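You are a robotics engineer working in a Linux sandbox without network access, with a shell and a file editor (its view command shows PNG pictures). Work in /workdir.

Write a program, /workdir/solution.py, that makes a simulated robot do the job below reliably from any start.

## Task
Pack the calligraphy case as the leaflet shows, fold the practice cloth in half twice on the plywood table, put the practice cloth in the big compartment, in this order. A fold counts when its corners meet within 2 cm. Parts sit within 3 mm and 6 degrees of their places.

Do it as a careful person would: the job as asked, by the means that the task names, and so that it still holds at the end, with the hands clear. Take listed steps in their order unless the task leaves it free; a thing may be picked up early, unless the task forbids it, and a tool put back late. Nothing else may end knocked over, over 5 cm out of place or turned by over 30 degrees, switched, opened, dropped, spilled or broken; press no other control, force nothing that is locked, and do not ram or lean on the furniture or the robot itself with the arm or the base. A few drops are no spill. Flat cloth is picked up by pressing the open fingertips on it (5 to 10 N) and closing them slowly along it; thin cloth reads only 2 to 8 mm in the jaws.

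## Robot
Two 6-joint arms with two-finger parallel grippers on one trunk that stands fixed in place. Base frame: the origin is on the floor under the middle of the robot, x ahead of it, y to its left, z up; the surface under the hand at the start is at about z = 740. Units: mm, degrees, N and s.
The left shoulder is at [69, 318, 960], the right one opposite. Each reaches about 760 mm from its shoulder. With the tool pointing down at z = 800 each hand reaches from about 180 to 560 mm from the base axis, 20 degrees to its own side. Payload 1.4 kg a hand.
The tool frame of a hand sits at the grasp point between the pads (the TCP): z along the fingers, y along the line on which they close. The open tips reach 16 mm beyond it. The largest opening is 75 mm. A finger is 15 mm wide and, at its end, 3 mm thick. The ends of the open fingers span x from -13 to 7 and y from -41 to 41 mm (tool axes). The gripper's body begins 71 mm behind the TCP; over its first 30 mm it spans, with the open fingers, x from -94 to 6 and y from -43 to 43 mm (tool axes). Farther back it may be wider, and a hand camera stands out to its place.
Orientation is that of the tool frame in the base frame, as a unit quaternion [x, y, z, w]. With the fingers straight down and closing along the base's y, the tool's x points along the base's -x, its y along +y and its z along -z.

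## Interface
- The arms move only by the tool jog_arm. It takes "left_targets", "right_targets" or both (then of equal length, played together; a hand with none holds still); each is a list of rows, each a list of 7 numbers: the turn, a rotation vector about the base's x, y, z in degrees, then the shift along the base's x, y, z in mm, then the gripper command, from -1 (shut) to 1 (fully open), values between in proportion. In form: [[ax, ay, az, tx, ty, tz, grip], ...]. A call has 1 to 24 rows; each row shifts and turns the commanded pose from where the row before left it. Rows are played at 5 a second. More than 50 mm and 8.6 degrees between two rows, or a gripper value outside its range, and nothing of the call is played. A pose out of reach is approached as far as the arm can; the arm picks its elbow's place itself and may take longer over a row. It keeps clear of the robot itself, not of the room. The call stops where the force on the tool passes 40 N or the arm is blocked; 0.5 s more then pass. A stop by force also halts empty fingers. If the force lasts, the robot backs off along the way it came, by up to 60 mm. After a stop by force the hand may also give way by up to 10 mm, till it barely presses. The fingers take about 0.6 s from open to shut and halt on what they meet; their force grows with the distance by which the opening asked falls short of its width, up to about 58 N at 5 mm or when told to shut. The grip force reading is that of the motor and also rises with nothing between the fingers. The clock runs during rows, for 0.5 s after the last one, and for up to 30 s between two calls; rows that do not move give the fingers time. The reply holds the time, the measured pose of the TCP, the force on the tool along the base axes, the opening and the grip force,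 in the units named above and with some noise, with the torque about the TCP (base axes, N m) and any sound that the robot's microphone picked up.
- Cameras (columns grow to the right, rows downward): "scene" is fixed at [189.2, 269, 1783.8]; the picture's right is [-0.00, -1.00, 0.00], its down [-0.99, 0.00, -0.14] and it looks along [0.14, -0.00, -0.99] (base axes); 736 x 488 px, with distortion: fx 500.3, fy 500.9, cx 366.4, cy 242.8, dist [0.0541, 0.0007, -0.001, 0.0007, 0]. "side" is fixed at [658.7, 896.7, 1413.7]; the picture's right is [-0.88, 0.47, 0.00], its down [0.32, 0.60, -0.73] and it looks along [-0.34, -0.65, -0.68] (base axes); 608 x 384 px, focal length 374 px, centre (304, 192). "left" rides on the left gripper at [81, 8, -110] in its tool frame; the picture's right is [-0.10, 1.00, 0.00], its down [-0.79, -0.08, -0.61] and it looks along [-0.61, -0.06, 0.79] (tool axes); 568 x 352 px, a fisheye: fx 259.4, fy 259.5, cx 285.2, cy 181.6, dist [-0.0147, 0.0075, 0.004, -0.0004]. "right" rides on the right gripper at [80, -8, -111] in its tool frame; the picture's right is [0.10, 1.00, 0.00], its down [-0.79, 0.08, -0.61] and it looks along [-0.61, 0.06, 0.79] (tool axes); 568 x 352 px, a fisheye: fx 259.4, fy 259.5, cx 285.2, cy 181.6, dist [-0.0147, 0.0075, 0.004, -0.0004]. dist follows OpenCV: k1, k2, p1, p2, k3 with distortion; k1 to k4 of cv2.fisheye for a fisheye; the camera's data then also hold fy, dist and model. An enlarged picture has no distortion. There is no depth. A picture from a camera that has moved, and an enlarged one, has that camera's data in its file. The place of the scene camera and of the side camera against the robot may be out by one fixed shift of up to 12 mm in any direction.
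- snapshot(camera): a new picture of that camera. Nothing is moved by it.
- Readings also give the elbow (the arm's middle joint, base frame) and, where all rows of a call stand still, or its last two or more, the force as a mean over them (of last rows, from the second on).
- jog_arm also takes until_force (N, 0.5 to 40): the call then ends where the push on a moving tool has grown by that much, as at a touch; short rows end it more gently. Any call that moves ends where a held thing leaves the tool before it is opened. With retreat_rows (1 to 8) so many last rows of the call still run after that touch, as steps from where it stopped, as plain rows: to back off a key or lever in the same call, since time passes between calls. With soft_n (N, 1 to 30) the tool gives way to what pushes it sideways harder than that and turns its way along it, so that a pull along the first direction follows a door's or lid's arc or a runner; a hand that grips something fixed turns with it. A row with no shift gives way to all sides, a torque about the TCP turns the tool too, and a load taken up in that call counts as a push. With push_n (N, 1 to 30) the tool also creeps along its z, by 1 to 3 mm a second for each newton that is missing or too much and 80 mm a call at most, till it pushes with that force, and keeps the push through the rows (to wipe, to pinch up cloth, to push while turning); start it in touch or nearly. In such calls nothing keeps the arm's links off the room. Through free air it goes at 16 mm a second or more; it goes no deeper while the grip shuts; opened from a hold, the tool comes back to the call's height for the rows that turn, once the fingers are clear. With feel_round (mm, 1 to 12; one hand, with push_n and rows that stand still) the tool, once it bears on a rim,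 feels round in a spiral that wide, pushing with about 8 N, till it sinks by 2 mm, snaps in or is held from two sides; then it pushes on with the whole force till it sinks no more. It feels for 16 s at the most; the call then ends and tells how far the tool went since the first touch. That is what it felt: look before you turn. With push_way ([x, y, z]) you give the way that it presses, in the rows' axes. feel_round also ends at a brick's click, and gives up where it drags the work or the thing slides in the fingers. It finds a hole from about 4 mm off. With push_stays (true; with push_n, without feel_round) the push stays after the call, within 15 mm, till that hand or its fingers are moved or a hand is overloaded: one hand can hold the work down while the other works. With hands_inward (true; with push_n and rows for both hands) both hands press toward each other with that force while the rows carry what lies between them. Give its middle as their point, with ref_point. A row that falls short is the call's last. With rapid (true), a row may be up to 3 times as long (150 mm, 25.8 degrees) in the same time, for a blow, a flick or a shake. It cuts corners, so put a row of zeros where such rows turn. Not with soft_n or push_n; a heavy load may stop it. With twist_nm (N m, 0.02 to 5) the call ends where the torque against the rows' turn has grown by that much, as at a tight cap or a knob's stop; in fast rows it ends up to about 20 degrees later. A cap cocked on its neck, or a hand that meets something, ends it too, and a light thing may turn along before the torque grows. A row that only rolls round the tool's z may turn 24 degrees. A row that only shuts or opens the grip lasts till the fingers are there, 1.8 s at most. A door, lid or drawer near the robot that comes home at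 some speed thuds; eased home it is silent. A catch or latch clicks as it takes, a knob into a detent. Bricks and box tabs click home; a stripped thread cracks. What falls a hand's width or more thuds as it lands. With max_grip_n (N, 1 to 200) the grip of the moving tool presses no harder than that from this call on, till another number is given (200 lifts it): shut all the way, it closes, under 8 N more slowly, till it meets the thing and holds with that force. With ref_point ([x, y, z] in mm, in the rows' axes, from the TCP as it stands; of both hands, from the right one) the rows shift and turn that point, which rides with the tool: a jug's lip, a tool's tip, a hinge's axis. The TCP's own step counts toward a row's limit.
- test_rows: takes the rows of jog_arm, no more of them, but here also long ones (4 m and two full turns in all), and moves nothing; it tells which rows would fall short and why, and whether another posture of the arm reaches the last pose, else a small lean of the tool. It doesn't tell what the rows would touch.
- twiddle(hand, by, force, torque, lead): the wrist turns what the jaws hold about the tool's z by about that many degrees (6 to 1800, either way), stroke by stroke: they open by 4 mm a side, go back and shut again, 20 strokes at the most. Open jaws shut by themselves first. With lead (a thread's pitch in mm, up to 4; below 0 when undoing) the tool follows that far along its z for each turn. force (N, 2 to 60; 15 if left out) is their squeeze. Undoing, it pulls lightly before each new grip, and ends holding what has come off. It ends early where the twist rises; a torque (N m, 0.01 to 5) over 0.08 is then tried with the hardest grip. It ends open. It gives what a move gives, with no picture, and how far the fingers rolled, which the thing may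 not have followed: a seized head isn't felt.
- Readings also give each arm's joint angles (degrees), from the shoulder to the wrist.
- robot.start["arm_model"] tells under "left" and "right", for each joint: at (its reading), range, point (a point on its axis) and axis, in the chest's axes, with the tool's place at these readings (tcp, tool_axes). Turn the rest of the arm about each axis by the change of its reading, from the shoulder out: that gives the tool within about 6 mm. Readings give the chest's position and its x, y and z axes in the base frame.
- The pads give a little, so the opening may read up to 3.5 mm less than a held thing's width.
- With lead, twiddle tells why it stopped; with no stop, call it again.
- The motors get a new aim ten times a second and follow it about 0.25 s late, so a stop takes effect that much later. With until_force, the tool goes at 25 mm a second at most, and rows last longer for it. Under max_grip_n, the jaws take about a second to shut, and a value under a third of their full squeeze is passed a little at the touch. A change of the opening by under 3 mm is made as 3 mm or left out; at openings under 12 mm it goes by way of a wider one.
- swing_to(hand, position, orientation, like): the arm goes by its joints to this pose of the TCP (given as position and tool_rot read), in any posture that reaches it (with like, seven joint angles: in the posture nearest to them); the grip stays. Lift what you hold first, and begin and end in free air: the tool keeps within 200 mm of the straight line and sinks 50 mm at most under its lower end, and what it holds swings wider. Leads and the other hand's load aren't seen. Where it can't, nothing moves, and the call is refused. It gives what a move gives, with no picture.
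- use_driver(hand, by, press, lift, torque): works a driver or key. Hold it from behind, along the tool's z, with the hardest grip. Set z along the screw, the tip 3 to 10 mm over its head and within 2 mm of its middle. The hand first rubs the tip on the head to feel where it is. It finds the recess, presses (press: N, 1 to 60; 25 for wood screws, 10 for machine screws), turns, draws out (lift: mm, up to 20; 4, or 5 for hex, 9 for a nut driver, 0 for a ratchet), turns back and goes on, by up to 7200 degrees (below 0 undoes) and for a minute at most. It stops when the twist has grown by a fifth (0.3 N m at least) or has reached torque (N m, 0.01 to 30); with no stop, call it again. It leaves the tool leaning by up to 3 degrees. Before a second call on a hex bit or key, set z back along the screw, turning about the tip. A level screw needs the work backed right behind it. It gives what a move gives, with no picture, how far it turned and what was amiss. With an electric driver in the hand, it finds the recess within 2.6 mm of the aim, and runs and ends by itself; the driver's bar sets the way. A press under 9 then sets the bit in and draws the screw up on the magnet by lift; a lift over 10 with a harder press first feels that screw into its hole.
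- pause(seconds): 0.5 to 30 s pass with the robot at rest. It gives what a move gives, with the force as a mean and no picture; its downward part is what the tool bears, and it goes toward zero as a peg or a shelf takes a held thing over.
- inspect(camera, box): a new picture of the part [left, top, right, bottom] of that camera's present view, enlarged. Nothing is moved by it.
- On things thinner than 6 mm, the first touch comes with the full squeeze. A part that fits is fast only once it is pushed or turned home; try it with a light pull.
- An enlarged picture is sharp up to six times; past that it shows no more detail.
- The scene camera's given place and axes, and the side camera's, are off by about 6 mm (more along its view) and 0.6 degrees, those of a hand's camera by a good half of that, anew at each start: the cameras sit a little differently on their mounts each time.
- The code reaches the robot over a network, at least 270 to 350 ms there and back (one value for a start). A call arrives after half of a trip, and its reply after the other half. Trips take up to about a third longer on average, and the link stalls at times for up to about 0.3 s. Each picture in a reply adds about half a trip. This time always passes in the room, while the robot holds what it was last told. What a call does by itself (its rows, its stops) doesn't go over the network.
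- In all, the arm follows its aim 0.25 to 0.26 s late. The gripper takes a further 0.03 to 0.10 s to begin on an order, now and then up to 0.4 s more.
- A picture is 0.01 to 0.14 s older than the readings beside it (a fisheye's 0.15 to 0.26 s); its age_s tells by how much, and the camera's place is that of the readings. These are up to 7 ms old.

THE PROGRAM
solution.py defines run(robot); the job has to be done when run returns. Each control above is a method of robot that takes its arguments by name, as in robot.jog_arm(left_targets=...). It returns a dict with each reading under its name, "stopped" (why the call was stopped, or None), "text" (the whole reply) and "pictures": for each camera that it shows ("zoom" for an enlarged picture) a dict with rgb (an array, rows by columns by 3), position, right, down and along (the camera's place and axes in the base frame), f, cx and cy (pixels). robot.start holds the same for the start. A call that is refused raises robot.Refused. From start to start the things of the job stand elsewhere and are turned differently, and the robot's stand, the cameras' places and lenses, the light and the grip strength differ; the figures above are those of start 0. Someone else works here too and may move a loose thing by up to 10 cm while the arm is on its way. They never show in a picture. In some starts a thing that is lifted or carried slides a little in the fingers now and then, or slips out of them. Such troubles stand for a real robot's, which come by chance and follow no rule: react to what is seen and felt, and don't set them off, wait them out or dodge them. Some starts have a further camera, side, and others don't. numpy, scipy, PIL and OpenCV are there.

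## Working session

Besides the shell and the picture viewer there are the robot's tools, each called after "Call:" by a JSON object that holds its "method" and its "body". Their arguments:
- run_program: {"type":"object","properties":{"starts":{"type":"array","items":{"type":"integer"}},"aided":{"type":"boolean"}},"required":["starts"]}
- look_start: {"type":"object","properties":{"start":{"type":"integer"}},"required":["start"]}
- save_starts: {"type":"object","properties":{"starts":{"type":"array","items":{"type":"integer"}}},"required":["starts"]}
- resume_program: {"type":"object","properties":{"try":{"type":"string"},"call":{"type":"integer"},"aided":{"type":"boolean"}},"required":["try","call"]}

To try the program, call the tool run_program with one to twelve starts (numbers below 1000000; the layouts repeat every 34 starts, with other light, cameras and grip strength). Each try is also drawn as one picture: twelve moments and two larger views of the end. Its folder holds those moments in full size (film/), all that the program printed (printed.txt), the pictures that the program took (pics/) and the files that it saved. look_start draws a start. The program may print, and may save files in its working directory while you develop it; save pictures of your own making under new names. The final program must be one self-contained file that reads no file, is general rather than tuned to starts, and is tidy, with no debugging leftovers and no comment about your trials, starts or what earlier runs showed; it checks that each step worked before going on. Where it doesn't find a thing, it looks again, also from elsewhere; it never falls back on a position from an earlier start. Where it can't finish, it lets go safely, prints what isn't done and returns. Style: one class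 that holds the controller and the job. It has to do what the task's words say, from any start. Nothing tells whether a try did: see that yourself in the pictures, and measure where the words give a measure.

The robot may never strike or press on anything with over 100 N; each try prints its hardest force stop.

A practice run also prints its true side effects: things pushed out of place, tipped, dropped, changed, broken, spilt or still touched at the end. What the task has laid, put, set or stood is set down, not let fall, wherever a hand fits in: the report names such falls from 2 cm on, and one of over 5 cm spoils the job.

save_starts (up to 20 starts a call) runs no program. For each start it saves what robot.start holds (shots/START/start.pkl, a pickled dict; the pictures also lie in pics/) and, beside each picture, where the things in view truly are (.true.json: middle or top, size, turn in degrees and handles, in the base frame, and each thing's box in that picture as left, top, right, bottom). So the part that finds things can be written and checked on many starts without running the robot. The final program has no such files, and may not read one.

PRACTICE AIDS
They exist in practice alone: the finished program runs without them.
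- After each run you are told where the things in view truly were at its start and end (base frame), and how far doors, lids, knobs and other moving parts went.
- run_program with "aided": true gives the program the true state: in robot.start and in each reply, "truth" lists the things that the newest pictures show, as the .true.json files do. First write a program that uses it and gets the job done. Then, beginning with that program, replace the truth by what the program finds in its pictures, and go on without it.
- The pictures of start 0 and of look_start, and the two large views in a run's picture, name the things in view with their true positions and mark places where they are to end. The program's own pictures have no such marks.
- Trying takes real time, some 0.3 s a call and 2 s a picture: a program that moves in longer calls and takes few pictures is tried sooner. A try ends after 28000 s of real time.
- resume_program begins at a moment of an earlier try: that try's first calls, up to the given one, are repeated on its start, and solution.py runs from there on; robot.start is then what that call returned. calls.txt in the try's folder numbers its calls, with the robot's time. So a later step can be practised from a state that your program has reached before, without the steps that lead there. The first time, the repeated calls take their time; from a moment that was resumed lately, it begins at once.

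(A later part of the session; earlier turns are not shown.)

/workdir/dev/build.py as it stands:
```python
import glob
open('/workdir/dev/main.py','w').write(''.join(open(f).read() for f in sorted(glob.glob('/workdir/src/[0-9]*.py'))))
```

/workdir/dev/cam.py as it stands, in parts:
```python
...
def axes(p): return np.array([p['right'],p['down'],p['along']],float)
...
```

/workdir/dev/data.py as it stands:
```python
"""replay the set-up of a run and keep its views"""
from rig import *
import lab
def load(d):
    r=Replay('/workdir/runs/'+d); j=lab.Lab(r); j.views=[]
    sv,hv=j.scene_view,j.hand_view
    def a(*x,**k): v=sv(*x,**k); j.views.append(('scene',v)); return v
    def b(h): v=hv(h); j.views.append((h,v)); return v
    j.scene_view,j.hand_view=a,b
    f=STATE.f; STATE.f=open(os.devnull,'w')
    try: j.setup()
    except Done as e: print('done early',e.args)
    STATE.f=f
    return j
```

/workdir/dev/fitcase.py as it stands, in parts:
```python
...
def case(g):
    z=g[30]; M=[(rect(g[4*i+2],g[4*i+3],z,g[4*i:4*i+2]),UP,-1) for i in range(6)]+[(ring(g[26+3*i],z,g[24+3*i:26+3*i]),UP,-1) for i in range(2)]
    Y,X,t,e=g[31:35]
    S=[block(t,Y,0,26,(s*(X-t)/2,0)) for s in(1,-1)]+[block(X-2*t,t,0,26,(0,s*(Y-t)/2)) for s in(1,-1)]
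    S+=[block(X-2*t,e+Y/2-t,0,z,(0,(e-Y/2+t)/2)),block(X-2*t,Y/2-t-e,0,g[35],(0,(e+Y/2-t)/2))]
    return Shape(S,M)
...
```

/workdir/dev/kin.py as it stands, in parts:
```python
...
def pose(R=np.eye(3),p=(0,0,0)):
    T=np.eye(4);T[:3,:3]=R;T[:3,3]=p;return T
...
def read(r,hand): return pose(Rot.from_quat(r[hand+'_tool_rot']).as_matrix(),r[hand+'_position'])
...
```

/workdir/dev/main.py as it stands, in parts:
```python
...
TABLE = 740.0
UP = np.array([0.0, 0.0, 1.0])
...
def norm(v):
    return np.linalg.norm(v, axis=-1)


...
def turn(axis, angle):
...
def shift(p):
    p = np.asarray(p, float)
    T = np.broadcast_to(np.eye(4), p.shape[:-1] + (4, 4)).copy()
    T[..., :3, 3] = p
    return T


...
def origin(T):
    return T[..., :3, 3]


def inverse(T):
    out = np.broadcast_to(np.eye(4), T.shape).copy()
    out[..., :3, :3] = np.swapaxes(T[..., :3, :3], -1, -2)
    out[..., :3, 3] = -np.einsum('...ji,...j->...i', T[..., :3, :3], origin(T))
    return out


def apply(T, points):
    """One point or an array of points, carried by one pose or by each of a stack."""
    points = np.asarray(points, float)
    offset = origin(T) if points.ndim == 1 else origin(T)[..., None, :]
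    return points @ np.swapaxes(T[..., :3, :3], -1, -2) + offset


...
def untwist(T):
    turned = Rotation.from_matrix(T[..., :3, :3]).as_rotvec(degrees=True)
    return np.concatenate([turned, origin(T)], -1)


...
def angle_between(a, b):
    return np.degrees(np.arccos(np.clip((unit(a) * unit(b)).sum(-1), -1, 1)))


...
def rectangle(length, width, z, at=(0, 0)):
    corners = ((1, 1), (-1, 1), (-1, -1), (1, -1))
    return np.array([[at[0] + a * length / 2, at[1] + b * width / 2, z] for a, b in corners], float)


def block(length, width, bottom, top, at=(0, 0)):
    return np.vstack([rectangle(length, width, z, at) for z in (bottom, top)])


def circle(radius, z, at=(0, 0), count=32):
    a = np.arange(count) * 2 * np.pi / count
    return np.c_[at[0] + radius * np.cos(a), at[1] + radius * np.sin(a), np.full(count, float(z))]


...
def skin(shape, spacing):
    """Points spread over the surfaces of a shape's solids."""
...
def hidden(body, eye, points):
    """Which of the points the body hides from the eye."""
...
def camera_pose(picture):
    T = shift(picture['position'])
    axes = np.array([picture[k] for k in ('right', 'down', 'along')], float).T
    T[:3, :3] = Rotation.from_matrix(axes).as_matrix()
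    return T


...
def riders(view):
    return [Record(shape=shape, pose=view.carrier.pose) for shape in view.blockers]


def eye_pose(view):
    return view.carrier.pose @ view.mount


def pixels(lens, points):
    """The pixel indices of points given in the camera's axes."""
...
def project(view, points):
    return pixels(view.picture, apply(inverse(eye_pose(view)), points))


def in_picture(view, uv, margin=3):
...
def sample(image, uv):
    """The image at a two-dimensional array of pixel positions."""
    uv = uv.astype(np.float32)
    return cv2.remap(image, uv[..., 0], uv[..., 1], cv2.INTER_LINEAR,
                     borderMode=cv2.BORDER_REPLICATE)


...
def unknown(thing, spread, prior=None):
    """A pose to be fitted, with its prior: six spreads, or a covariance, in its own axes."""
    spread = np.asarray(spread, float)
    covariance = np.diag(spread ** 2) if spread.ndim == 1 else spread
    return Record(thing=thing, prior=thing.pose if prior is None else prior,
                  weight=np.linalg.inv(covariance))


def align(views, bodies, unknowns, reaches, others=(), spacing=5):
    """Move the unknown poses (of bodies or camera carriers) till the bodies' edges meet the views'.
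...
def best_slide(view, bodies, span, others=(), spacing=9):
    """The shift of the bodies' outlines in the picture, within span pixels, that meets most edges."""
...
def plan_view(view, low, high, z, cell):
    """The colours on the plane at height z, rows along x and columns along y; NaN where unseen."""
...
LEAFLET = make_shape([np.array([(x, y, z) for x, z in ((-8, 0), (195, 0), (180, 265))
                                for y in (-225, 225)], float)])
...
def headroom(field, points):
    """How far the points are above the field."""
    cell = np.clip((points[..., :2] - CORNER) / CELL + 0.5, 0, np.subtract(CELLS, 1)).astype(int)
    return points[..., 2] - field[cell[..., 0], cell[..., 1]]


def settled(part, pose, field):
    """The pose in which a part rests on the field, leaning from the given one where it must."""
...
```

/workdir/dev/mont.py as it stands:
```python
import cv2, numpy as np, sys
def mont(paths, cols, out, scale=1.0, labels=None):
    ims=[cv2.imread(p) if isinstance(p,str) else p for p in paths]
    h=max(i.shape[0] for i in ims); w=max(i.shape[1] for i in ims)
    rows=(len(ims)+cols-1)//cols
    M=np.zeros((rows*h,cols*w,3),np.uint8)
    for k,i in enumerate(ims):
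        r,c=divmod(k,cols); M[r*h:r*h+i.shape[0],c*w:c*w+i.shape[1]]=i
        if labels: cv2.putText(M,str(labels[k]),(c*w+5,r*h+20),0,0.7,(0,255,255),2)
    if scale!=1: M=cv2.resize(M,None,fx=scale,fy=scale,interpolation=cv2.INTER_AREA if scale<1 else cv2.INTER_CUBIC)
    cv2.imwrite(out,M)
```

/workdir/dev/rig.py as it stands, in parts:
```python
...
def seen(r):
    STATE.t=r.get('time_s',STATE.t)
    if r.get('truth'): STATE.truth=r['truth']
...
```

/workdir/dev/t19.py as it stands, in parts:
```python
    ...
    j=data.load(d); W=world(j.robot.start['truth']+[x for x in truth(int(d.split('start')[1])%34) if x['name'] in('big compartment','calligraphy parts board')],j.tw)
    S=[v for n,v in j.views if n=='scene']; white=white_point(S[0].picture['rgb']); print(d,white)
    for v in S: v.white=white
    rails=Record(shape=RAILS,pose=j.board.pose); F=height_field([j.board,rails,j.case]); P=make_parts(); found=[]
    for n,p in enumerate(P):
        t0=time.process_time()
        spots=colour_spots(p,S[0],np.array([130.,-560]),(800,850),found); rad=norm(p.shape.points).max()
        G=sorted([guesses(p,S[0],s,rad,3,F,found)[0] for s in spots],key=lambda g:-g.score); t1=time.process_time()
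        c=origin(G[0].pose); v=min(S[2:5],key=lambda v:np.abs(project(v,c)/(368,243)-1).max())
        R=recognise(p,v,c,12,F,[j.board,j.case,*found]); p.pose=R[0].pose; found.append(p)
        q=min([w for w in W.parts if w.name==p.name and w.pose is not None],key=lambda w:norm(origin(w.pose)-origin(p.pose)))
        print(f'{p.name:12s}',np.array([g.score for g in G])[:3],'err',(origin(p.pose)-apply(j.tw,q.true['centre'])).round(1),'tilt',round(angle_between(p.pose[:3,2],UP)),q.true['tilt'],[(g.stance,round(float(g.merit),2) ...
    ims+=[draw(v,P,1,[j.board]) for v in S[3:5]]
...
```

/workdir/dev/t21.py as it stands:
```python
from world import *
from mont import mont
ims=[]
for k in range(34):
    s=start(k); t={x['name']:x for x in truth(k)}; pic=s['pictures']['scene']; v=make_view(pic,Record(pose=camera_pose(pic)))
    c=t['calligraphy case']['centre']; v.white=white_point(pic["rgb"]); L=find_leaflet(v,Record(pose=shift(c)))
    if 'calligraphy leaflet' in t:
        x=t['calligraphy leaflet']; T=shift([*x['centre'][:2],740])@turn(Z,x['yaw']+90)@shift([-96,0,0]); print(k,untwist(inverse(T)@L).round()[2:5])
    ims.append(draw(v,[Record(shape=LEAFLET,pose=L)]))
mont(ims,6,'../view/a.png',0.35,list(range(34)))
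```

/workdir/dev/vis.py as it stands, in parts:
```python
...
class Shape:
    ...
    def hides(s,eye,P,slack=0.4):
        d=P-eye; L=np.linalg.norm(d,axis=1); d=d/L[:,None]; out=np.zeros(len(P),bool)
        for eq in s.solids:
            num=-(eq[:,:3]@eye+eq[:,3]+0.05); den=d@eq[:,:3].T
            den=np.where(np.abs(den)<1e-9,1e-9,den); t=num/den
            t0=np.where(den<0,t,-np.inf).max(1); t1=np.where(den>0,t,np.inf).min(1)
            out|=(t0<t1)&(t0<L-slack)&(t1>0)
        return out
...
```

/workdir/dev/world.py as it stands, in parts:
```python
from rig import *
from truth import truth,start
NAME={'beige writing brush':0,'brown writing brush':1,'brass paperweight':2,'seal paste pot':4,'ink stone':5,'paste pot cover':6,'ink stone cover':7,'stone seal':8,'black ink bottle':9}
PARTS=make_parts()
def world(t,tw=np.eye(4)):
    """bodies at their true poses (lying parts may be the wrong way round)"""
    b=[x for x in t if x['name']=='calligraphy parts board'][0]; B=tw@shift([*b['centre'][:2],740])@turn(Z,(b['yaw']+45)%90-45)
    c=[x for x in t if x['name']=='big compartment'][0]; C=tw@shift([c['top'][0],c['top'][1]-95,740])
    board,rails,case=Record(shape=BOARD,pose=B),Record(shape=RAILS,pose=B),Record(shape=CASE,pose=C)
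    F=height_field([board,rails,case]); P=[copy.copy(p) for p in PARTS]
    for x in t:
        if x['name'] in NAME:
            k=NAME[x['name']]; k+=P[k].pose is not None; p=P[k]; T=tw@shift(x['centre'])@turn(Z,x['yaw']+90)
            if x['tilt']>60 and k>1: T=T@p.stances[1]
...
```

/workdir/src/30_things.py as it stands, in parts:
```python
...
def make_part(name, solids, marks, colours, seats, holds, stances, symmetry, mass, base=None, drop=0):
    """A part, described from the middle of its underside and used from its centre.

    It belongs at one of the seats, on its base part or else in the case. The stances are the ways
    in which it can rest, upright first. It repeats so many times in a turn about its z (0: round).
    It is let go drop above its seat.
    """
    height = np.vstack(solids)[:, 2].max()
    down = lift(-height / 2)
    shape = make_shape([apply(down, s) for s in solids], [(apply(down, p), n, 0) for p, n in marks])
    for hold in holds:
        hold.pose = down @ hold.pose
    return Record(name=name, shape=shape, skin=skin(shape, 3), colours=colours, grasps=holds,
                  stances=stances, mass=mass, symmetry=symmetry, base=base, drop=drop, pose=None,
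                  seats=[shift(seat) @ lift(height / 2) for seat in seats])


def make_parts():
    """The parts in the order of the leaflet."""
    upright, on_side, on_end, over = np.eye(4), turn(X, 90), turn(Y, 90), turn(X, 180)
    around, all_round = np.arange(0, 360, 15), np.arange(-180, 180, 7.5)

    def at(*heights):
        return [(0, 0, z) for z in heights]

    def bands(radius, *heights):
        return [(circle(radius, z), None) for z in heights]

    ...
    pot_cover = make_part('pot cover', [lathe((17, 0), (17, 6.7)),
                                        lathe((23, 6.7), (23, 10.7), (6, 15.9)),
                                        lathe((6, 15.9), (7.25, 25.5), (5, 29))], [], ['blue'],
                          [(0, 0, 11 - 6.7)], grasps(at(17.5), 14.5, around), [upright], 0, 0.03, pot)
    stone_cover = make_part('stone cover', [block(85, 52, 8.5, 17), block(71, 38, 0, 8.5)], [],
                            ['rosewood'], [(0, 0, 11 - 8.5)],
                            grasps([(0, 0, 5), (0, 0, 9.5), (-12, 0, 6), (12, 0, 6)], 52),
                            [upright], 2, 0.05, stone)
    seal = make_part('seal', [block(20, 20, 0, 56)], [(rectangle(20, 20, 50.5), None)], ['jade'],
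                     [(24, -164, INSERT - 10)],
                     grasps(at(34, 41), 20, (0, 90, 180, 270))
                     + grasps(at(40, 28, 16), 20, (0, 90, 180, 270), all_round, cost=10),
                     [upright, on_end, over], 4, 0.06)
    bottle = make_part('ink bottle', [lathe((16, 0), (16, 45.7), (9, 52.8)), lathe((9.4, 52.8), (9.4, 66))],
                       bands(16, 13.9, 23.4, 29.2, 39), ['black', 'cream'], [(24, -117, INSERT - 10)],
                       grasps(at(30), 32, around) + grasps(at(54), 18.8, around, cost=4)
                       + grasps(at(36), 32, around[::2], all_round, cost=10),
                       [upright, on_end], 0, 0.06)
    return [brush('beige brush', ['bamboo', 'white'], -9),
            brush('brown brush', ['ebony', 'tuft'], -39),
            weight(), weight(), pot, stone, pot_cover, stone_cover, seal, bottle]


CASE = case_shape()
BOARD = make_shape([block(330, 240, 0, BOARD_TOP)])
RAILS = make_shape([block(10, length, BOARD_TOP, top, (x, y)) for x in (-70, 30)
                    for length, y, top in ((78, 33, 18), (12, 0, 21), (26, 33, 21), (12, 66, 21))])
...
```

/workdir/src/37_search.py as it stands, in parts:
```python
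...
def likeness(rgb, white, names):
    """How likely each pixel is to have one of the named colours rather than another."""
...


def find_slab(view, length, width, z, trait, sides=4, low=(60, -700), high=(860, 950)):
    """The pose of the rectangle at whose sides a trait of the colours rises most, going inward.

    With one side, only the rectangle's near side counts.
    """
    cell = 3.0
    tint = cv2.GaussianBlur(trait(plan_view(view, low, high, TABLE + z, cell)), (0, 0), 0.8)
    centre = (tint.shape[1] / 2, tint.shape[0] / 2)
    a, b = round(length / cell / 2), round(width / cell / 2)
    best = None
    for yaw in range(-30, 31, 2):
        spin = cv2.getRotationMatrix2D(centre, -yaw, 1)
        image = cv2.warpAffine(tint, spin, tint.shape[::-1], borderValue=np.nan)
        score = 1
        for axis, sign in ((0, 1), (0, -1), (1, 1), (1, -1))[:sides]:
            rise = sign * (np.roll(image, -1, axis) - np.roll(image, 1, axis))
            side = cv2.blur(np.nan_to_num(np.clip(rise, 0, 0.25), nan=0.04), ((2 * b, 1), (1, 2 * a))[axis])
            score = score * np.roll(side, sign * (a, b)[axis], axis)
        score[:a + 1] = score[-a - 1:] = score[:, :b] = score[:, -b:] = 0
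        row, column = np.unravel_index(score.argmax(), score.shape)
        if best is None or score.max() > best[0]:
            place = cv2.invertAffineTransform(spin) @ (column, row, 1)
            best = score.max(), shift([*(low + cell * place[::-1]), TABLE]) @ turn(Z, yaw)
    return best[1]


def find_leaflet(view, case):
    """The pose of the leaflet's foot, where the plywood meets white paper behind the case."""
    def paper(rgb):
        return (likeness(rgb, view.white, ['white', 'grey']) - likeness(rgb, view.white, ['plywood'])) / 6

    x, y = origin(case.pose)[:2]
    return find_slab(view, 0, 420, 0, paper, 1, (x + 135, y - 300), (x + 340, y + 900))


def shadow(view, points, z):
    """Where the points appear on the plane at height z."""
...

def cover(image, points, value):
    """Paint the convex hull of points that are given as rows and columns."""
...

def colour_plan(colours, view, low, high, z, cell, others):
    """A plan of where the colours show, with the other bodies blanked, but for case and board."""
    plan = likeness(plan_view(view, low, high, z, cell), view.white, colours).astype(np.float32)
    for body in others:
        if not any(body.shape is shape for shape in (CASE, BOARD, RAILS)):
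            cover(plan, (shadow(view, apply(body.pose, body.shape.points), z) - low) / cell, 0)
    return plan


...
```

View /workdir/view/a.png

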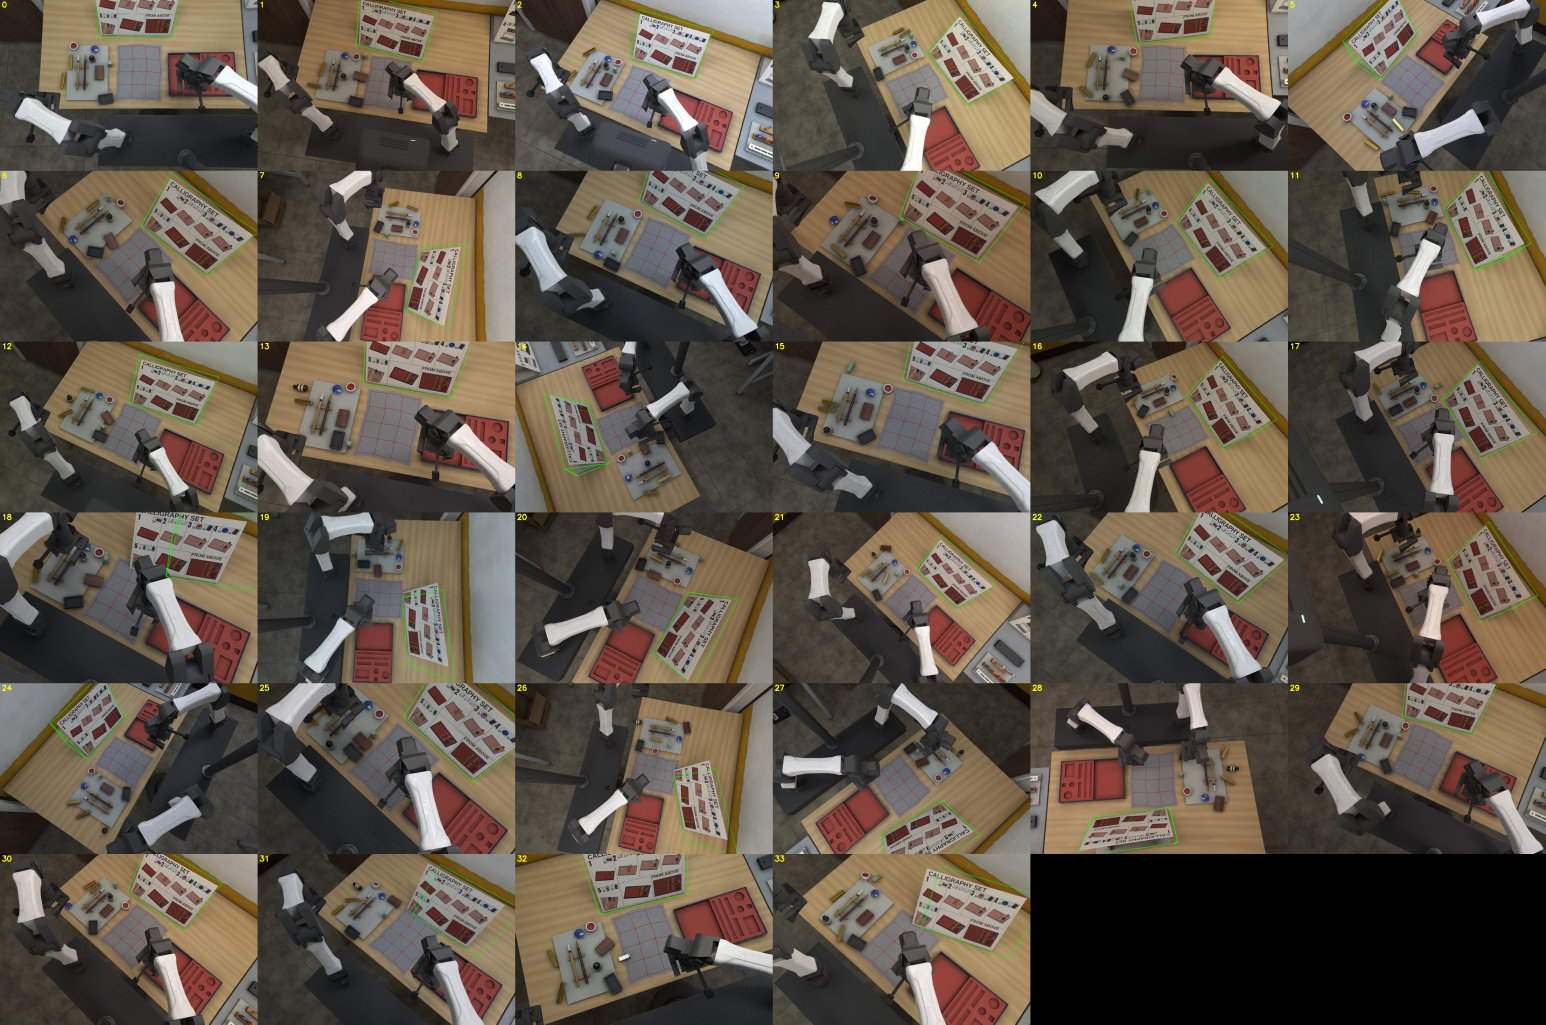

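```bash
cd /workdir && python - <<'EOF'
s=open('src/37_search.py').read()
s=s.replace("((0, 1), (0, -1), (1, 1), (1, -1))[:sides]","((0, 1), (1, 1), (1, -1), (0, -1))[:sides]")
s=s.replace("With one side, only the rectangle's near side counts.","With three sides, the rectangle's far side does not count.")
s=s.replace("return find_slab(view, 0, 420, 0, paper, 1, (x + 135, y - 300), (x + 340, y + 900))","slab = find_slab(view, 30, 420, 5, paper, 3, (x + 135, y - 300), (x + 380, y + 900))\n    return slab @ shift((-15, 0, 0))")
s=s.replace("score = score * np.roll(side, sign * (a, b)[axis], axis)","score = score * np.roll(side + 0.03 * (4 - sides) * axis, sign * (a, b)[axis], axis)")
open('src/37_search.py','w').write(s)
EOF
python dev/build.py; cd dev; python t21.py | tr '\n' ' '
python - <<'EOF'
s=open('t19.py').read()
s=s.replace("found=[]","found=[Record(shape=LEAFLET,pose=find_leaflet(S[0],j.case))]; cx,cy=origin(j.case.pose)[:2]")
s=s.replace("np.array([130.,-560]),(800,850)","np.array([cx-215,cy-280]),(cx+330,j.board.pose[1,3]+290)")
open('t19.py','w').write(s)
EOF
python t19.py 010_start13 011_start0 010_start16
```

```text
6 [-1. -6. -4.] 7 [  0. -11.   2.] 9 [  0. -11.  -4.] 11 [  0. -15.  24.] 17 [ 0. -1. -7.] 18 [  5.   0. -17.] 19 [-1. -6.  3.] 20 [ 11.  -5. -15.] 22 [  0.  -1. -11.] 23 [ 1.  6. 10.] 25 [1. 5. 6.] 28 [ 0. -5.  5.] done early (17, 'swing_to')
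010_start13 [ 0.02 -0.06  4.84]
beige brush  [0.49 0.49 0.29] err [-3.5  4.3  1.4] tilt 1 90 [(0, 0.64, 0.41), (0, 0.57, 0.34)] 1.0 0.3
brown brush  [0.52 0.51 0.51] err [ 0.  1. -0.] tilt 0 90 [(0, 0.91, 0.48), (0, 0.81, 0.44)] 1.0 0.3
paperweight  [0.78 0.76 0.73] err [-0.6  1.3 -0. ] tilt 1 0 [(0, 0.99, 0.69), (1, 0.79, 0.83)] 0.3 0.1
paperweight  [0.73 0.71 0.32] err [ 1.   3.8 -0.7] tilt 7 9 [(0, 0.64, 0.8), (1, 0.56, 0.8)] 0.3 0.2
paste pot    [0.53 0.52 0.52] err [4.4 2.8 0. ] tilt 0 0 [(0, 0.49, 0.55)] 0.1 0.0
ink stone    [0.59 0.55 0.55] err [ 2.6  0.5 -0. ] tilt 0 0 [(0, 0.75, 0.6), (0, 0.48, 0.57), (0, 0.38, 0.57)] 0.2 0.2
pot cover    [0.84 0.83 0.82] err [1.  1.2 0.5] tilt 0 0 [(0, 0.85, 0.87)] 0.1 0.0
stone cover  [0.71 0.71 0.71] err [1.4 0.1 0.4] tilt 1 0 [(0, 0.84, 0.76), (0, 0.83, 0.76), (0, 0.4, 0.67)] 0.2 0.1
seal         [0.69 0.02 0.02] err [ 0.1  0.8 -0. ] tilt 0 0 [(0, 0.79, 0.49), (2, 0.69, 0.57), (2, 0.64, 0.59), (0, 0.66, 0.49)] 0.2 0.3
ink bottle   [0.48 0.47 0.47] err [-356.7 -668.8   17. ] tilt 0 90 [(0, 0.0, 0.0), (1, 0.0, 0.0), (1, 0.0, 0.0), (1, 0.0, 0.0)] 0.2 0.1
011_start0 [-0.05 -0.02  4.91]
beige brush  [0.39 0.38 0.38] err [-0.6  2.4 -0.1] tilt 17 90 [(0, 0.61, 0.31), (0, 0.59, 0.32), (0, 0.44, 0.17)] 1.0 0.4
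brown brush  [0.49 0.49 0.49] err [-0.3  0.8 -0. ] tilt 0 90 [(0, 0.92, 0.46), (0, 0.79, 0.43)] 1.0 0.3
paperweight  [0.76 0.75 0.62] err [ 0.1  1.6 -0. ] tilt 90 90 [(1, 0.94, 0.92), (0, 0.93, 0.9), (1, 0.94, 0.85), (0, 0.93, 0.86)] 0.3 0.2
paperweight  [0.62 0.62 0.27] err [ 0.5  1.7 -0. ] tilt 0 0 [(0, 0.94, 0.63), (1, 0.76, 0.63), (1, 0.55, 0.63), (0, 0.52, 0.53)] 0.3 0.2
paste pot    [0.49 0.49 0.48] err [4.4 4.4 0. ] tilt 0 0 [(0, 0.49, 0.55)] 0.1 0.0
ink stone    [0.61 0.6  0.59] err [-0.2  0.3 -0. ] tilt 0 0 [(0, 0.97, 0.43), (0, 0.44, 0.48), (0, 0.44, 0.45)] 0.2 0.2
pot cover    [0.83 0.83 0.83] err [1.  1.  0.5] tilt 0 0 [(0, 0.85, 0.86)] 0.1 0.0
stone cover  [0.53 0.53 0.06] err [0.1 0.3 0.5] tilt 0 0 [(0, 0.77, 0.53), (0, 0.58, 0.55), (0, 0.4, 0.5)] 0.2 0.1
seal         [0.55 0.05 0.04] err [ 0.5  1.  -0. ] tilt 180 0 [(2, 0.74, 0.45), (2, 0.62, 0.56), (0, 0.73, 0.38), (2, 0.52, 0.61)] 0.2 0.3
ink bottle   [0.53 0.4  0.39] err [ 0.5  0.7 -0. ] tilt 0 0 [(0, 0.84, 0.61), (1, 0.52, 0.37), (1, 0.43, 0.36), (1, 0.42, 0.38)] 0.2 0.2
done early (6, 'inspect')
010_start16 [ 0.02 -0.11  4.77]
beige brush  [0.33 0.33 0.16] err [0.3 9.9 3. ] tilt 0 90 [(0, 0.5, 0.24), (0, 0.45, 0.31), (0, 0.29, 0.22)] 1.0 0.4
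brown brush  [0.57 0.49 0.49] err [-5.6  5.1  1.6] tilt 2 90 [(0, 0.56, 0.42), (0, 0.56, 0.36)] 1.0 0.3
paperweight  [0.74 0.7  0.7 ] err [-0.1  1.3 -0. ] tilt 0 0 [(0, 0.95, 0.62), (1, 0.63, 0.81), (1, 0.42, 0.57), (0, 0.38, 0.52)] 0.3 0.2
paperweight  [0.7  0.7  0.19] err [ 0.2  1.4 -0. ] tilt 0 0 [(0, 0.8, 0.67), (1, 0.67, 0.71), (1, 0.6, 0.75), (0, 0.47, 0.76)] 0.3 0.2
paste pot    [0.33 0.33 0.08] err [ 4.8  5.3 -0.3] tilt 14 15 [(0, 0.59, 0.34)] 0.1 0.0
ink stone    [0.54 0.54 0.54] err [-0.1  0.7 -0.1] tilt 0 0 [(0, 0.99, 0.43), (0, 0.39, 0.47), (0, 0.41, 0.42)] 0.2 0.2
pot cover    [0.89 0.89 0.89] err [0.7 1.5 0.5] tilt 0 0 [(0, 0.85, 0.9)] 0.1 0.0
stone cover  [0.74 0.74 0.74] err [-0.3  0.7  0.4] tilt 1 0 [(0, 0.92, 0.78), (0, 0.57, 0.77), (0, 0.38, 0.74)] 0.2 0.1
seal         [0.74 0.74 0.03] err [ 0.5  2.1 -1. ] tilt 90 89 [(1, 0.65, 0.71), (1, 0.62, 0.77), (1, 0.4, 0.71)] 0.2 0.1
ink bottle   [0.48 0.26 0.21] err [ 0.2  0.8 -0. ] tilt 0 0 [(0, 0.86, 0.6), (1, 0.62, 0.51), (1, 0.5, 0.49), (1, 0.5, 0.48)] 0.2 0.2
```

```bash
cd /workdir/dev && cat > t13.py <<'EOF'
from rig import *
from mont import mont
D=[x for s in(15,31) for x in pickle.load(open(f'../runs/005_start{s}/survey.pkl','rb'))]
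ims=[]
for name in('stone seal','seal paste pot','paste pot cover','ink stone cover'):
  for cam,n,p,c in D:
    if n==name:
        h,w=p['rgb'].shape[:2]; u=pixels(p,apply(inverse(camera_pose(p)),c)).astype(int); r=int(p['f']*0.05)
        im=np.pad(p['rgb'][:,:,::-1],((r,r),(r,r),(0,0)))[u[1]:u[1]+2*r,u[0]:u[0]+2*r]; ims.append(cv2.resize(im,(360,360),interpolation=cv2.INTER_CUBIC))
mont(ims,4,'../view/a.png',1)
EOF
python t13.py
```

```text
(no output)
```

View /workdir/view/a.png

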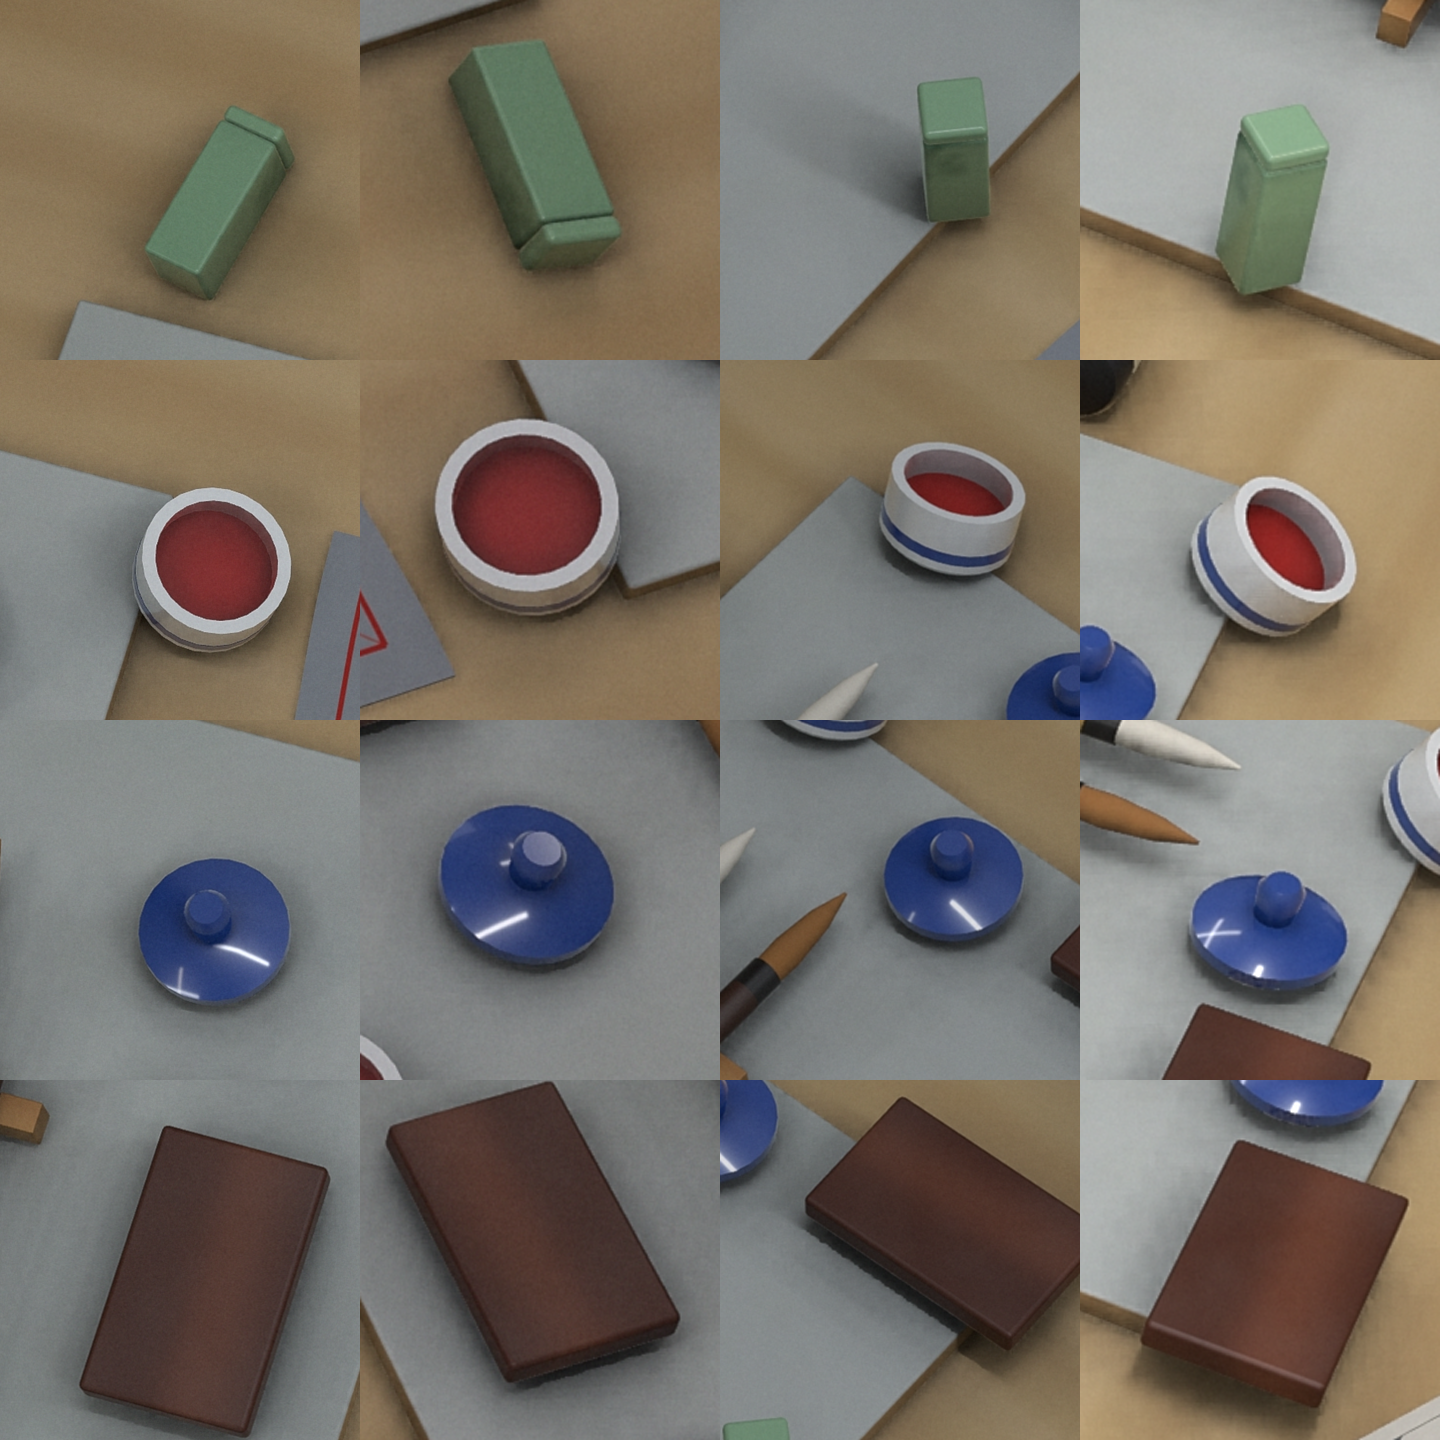

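```bash
cd /workdir && python - <<'EOF'
s=open('src/37_search.py').read()
i=s.index("def colour_plan(")
s=s[:i]+'''def find_table(view):
    """The corners of the table top, as far as it is seen."""
    cell, low = 4.0, np.array([100.0, -700.0])
    wood = likeness(plan_view(view, low, (900, 950), TABLE, cell), view.white, ['plywood', 'bamboo'])
    wood = cv2.morphologyEx(np.uint8(wood > 0.5), cv2.MORPH_OPEN, np.ones((3, 3)))
    _, labels, sizes, _ = cv2.connectedComponentsWithStats(cv2.dilate(wood, np.ones((9, 9))))
    cells = np.argwhere(wood * (labels == 1 + sizes[1:, cv2.CC_STAT_AREA].argmax()))
    return low + cell * cells[ConvexHull(cells).vertices]


def colour_plan(colours, view, low, high, z, cell, others):
    """A plan of where the colours show, with the other bodies blanked, but for case and board."""
    plan = likeness(plan_view(view, low, high, z, cell), view.white, colours).astype(np.float32)
    for body in others:
        if not any(body.shape is shape for shape in (CASE, BOARD, RAILS)):
            cover(plan, (shadow(view, apply(body.pose, body.shape.points), z) - low) / cell, 0)
    return plan


def colour_spots(part, view, table, others, count=5):
    """The places on the table where the part's main colour shows most."""
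    cell, z, low = 3.0, TABLE + 20, table.min(0)
    size = np.sort(np.ptp(part.shape.points, axis=0))
    plan = colour_plan(part.colours[:1], view, low, table.max(0), z, cell, others)
    blobs = cv2.GaussianBlur(plan, (0, 0), size[1] / 4 / cell)
    blobs -= cv2.GaussianBlur(plan, (0, 0), size[1] / cell)
    blobs *= cover(np.zeros_like(blobs), (table - low) / cell, 1)
    spots = []
    for _ in range(count):
        row, column = np.unravel_index(blobs.argmax(), blobs.shape)
        spots.append(np.array([*(low + cell * np.array([row, column])), z]))
        cv2.circle(blobs, (int(column), int(row)), round(size[2] * 0.7 / cell), -1, -1)
    return spots


def guesses(part, view, spot, reach, cell, field, others):
    """Poses within reach of a spot at which the part's silhouette fits its colours, best first."""
    half = 1.3 * part.radius + 12
    low, high = spot[:2] - half - reach, spot[:2] + half + reach + cell
    plan = colour_plan(part.colours, view, low, high, spot[2], cell, others)
    ring = np.ones((2 * round(4 / cell) + 1,) * 2, np.uint8)
    floor = spot[2] - headroom(field, spot)
    found = []
    for number, stance in enumerate(part.stances):
        repeats = part.symmetry if stance[2, 2] > 0.5 else 2 if part.symmetry else 1
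        for yaw in np.arange(0, 360 / repeats, 4 if part.radius > 60 else 9) if repeats else [0]:
            pose = turn(Z, yaw) @ stance
            pose = shift([*spot[:2], floor - apply(pose, part.shape.points)[:, 2].min()]) @ pose
            inside = np.zeros((int(2 * half / cell),) * 2, np.float32)
            for solid in part.shape.solids:
                cover(inside, (shadow(view, apply(pose, solid), spot[2]) - spot[:2] + half) / cell, 1)
            around = cv2.dilate(inside, ring) - inside
            pattern = inside / max(inside.sum(), 1) - around / max(around.sum(), 1)
            score = cv2.matchTemplate(plan, pattern, cv2.TM_CCORR)
            slide = np.array(np.unravel_index(score.argmax(), score.shape)) * cell - reach
            found.append(Record(score=score.max(), stance=number, pose=shift([*slide, 0]) @ pose))
    return sorted(found, key=lambda guess: -guess.score)


def world_doubt(pose, spreads):
    """The covariance, in a pose's own axes, of turns about and shifts along the world's axes."""
    R = np.kron(np.eye(2), pose[:3, :3])
    return R.T @ np.diag(np.square(spreads)) @ R


def levelled(part, pose):
    """The pose turned the shortest way into one that stands square on the table."""
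    up = pose[2, :3]
    ways = np.vstack([np.eye(3), -np.eye(3)])
    square = pose[:3, :3] @ ways[(ways @ up).argmax()]
    level = Rotation.align_vectors([UP], [square])[0].as_matrix()
    return shift(origin(pose)) @ np.block([[level @ pose[:3, :3], np.zeros((3, 1))], [0, 0, 0, 1]])


def visible(view, points, bodies):
    """The pixels of those points that are in the picture and that no body hides."""
    points = points[in_picture(view, project(view, points))]
    for body in [*bodies, *riders(view)]:
        points = points[~hidden(body, origin(eye_pose(view)), points)]
    return project(view, points)


def agreement(part, view, others):
    """How much of the part's visible surface has its colours in the picture."""
    uv = visible(view, apply(part.pose, part.skin[::1 + len(part.skin) // 400]), [part, *others])
    if len(uv) < 10:
        return 0.0
    return likeness(sample(view.picture['rgb'], uv[None]), view.white, part.colours).mean()


def groove_side(part, view, others):
    """How much darker a line shows where the seal's groove belongs than at its other end."""
    across, depths = np.linspace(-7, 7, 8), []
    ring = np.array([p for a in across for s in (10, -10) for p in ((a, s, 0), (s, a, 0))])
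    for end in (1, -1):
        profile = []
        for z in np.arange(19, 25.6, 0.5):
            uv = visible(view, apply(part.pose, ring + end * z * UP), [part, *others])
            profile.append(np.log(sample(view.image, uv[None]).mean()) if len(uv) > 3 else np.nan)
        profile = np.array(profile)
        dips = np.minimum(profile[:-6], profile[6:]) - profile[3:-3]
        depths.append(np.nan_to_num(dips).max())
    return depths[0] - depths[1]


def fit_resting(part, view, pose, reach, field, others):
    """Fit a part that rests on the field, from a pose that is up to reach mm off."""
    scale = view.picture['f'] / norm(origin(pose) - origin(eye_pose(view)))
    spacing = max(2.5, 2 * scale)
    part.pose = settled(part, levelled(part, pose), field)
    steps = project(view, origin(part.pose) + np.diag([1.0, 1, 0]))
    slide = best_slide(view, [part], reach * scale, others, spacing)
    part.pose = shift([*np.linalg.solve((steps[:2] - steps[2]).T, slide), 0]) @ part.pose
    for reaches in ([4 * scale, 3 * scale, 2 * scale], [1.5 * scale, 3, 2]):
        part.pose = settled(part, levelled(part, part.pose), field)
        lean = 0.5 if np.abs(part.pose[2, :3]).max() > 0.9999 else 4
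        doubt = world_doubt(part.pose, [lean, lean, 8, 8, 8, 0.3 + lean / 4])
        fit = align([view], [part], [unknown(part, doubt)], np.maximum(reaches, 2), others, spacing)
    return Record(pose=part.pose, edges=fit.share[0] * min(1, fit.count[0] / 20),
                  colour=agreement(part, view, others))


def recognise(part, view, spot, reach, field, others, expected=None):
    """The fits of a part within reach of a spot, the best first, where the part is then put."""
    ranked = guesses(part, view, spot, reach, 1.5, field, others)
    starts = []
    for guess in ranked:
        rivals = [other.pose for other in starts if other.stance == guess.stance]
        if guess.score >= ranked[0].score - 0.3 and len(rivals) < 3 and all(
                norm(untwist(inverse(pose) @ guess.pose)[:3]) > 12 for pose in rivals):
            starts.append(guess)
    poses = [guess.pose for guess in starts] + ([] if expected is None else [expected])
    fits = [fit_resting(part, view, pose, 7, field, others) for pose in poses]
    fits.sort(key=lambda fit: -fit.edges * (1 + fit.colour))
    part.pose = fits[0].pose
    if part.name == 'seal':
        if expected is not None and expected[:3, 2] @ part.pose[:3, 2] < 0:
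            part.pose = part.pose @ turn(Y, 180)
        if groove_side(part, view, others) < -0.03:
            part.pose = part.pose @ turn(Y, 180)
    return fits


'''
open('src/37_search.py','w').write(s)
s=open('src/30_things.py').read()
s=s.replace("[(rectangle(20, 20, 50.5), None)], ['jade']","[], ['jade']").replace("[upright, on_end, over]","[upright, on_end]").replace("upright, on_side, on_end, over = np.eye(4), turn(X, 90), turn(Y, 90), turn(X, 180)","upright, on_side, on_end = np.eye(4), turn(X, 90), turn(Y, 90)")
s=s.replace("stances=stances, mass=mass,","radius=norm(shape.points).max(), stances=stances, mass=mass,\n                 ")
open('src/30_things.py','w').write(s)
s=open('dev/t19.py').read()
s=s.replace("np.array([cx-215,cy-280]),(cx+330,j.board.pose[1,3]+290)","table").replace("; cx,cy=","; table=find_table(S[0]); cx,cy=")
s=s.replace("R=recognise(p,v,c,12,F,[j.board,j.case,*found]); p.pose=R[0].pose;","O=[j.board,j.case,rails,*found]; R=recognise(p,v,c,12,F,O);")
s=s.replace("(g.stance,round(float(g.merit),2)","(int(angle_between(g.pose[:3,2],UP)),round(float(g.edges),2)").replace("round(t1-t0,1),round(time.process_time()-t1,1))","groove_side(p,v,O) if n==8 else '')")
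s=s.replace("print(d,white)","")
open('dev/t19.py','w').write(s)
EOF
python dev/build.py; cd dev; python t19.py 010_start13 011_start0 010_start16
```

```text
done early (17, 'swing_to')
beige brush  [0.43 0.43 0.13] err [-1.1  1.4 -0. ] tilt 0 90 [(0, 0.88, 0.38), (0, 0.81, 0.39)] 
brown brush  [0.49 0.49 0.16] err [-1.4  1.  -0. ] tilt 0 90 [(0, 0.95, 0.47), (0, 0.8, 0.43)] 
paperweight  [0.77 0.76 0.72] err [-0.6  1.2 -0. ] tilt 0 0 [(0, 0.99, 0.68), (90, 0.47, 0.79)] 
paperweight  [0.72 0.7  0.36] err [ 0.9  1.4 -0.3] tilt 11 9 [(10, 0.71, 0.82), (87, 0.59, 0.62)] 
paste pot    [0.51 0.08 0.07] err [ 0.9  0.6 -0. ] tilt 0 0 [(0, 0.96, 0.42)] 
ink stone    [0.58 0.23 0.23] err [ 0.3  0.6 -0.1] tilt 0 0 [(0, 0.99, 0.49), (0, 0.44, 0.5), (0, 0.37, 0.51)] 
pot cover    [0.88 0.09 0.09] err [1.  1.2 0.5] tilt 0 0 [(0, 0.85, 0.87)] 
stone cover  [0.7  0.06 0.06] err [1.4 0.1 0.5] tilt 0 0 [(0, 0.83, 0.76), (0, 0.5, 0.69), (0, 0.39, 0.64)] 
seal         [0.68 0.02 0.01] err [-0.7  0.7 -0. ] tilt 0 0 [(0, 0.71, 0.44), (0, 0.67, 0.46), (0, 0.47, 0.57), (75, 0.36, 0.52)] 0.018725812
ink bottle   [0.45 0.45 0.11] err [ 0.3  0.5 -0. ] tilt 90 90 [(90, 0.81, 0.48), (90, 0.51, 0.44), (0, 0.41, 0.47), (89, 0.34, 0.38)] 
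beige brush  [0.42 0.42 0.15] err [-1.3  1.1 -0. ] tilt 0 90 [(0, 0.8, 0.34), (0, 0.7, 0.34)] 
brown brush  [0.52 0.51 0.15] err [-0.4  0.8 -0. ] tilt 0 90 [(0, 0.92, 0.46), (0, 0.79, 0.45)] 
paperweight  [0.75 0.74 0.63] err [ 0.1  1.6 -0. ] tilt 90 90 [(89, 0.94, 0.92), (0, 0.93, 0.85), (89, 0.53, 0.87), (0, 0.51, 0.7)] 
paperweight  [0.63 0.63 0.27] err [ 0.5  1.6 -0. ] tilt 0 0 [(0, 0.94, 0.62), (89, 0.76, 0.63), (90, 0.5, 0.63), (0, 0.47, 0.59)] 
paste pot    [0.49 0.09 0.09] err [1.2 1.5 0. ] tilt 0 0 [(0, 0.9, 0.42)] 
ink stone    [0.6  0.29 0.06] err [-0.2  0.3 -0. ] tilt 0 0 [(0, 0.98, 0.43), (0, 0.44, 0.45), (0, 0.45, 0.42)] 
pot cover    [0.85 0.84 0.84] err [1.  1.  0.5] tilt 0 0 [(0, 0.85, 0.85)] 
stone cover  [0.53 0.06 0.06] err [0.1 0.4 0.5] tilt 0 0 [(0, 0.75, 0.53), (0, 0.54, 0.55), (0, 0.48, 0.5)] 
seal         [0.56 0.03 0.02] err [ 0.5  1.1 -0. ] tilt 0 0 [(0, 0.77, 0.36), (0, 0.68, 0.43), (0, 0.6, 0.39), (89, 0.57, 0.29)] 0.0093948245
ink bottle   [0.53 0.3  0.29] err [ 0.5  0.7 -0. ] tilt 0 0 [(0, 0.85, 0.61), (90, 0.49, 0.37), (89, 0.45, 0.35), (89, 0.43, 0.34)] 
done early (6, 'inspect')
beige brush  [0.34 0.33 0.18] err [-1.4  1.5 -0. ] tilt 0 90 [(0, 0.84, 0.35), (0, 0.71, 0.29), (1, 0.32, 0.25)] 
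brown brush  [0.49 0.49 0.27] err [-1.   1.2 -0. ] tilt 0 90 [(0, 0.96, 0.44), (0, 0.81, 0.4)] 
paperweight  [0.74 0.71 0.7 ] err [-0.   1.4 -0. ] tilt 0 0 [(0, 0.96, 0.62), (89, 0.63, 0.81), (90, 0.46, 0.54)] 
paperweight  [0.71 0.7  0.29] err [ 0.2  1.4 -0. ] tilt 0 0 [(0, 0.81, 0.67), (96, 0.69, 0.76), (7, 0.72, 0.65), (90, 0.66, 0.71)] 
paste pot    [0.32 0.08 0.08] err [ 4.7  5.1 -0.1] tilt 14 15 [(13, 0.59, 0.34)] 
ink stone    [0.54 0.09 0.08] err [-0.1  0.6 -0.1] tilt 0 0 [(0, 0.99, 0.43), (0, 0.44, 0.43), (0, 0.4, 0.42)] 
pot cover    [0.88 0.88 0.73] err [0.7 1.5 0.5] tilt 0 0 [(0, 0.84, 0.9)] 
stone cover  [0.74 0.19 0.12] err [-0.3  0.9  0.5] tilt 0 0 [(0, 0.91, 0.78), (0, 0.48, 0.7), (0, 0.44, 0.7)] 
seal         [0.74 0.74 0.03] err [ 0.8  0.9 -1. ] tilt 90 89 [(90, 0.64, 0.77), (90, 0.5, 0.7)] 0.18324077
ink bottle   [0.5  0.26 0.23] err [ 0.2  0.7 -0. ] tilt 0 0 [(0, 0.87, 0.6), (89, 0.62, 0.51), (90, 0.53, 0.46), (90, 0.49, 0.46)] 
```

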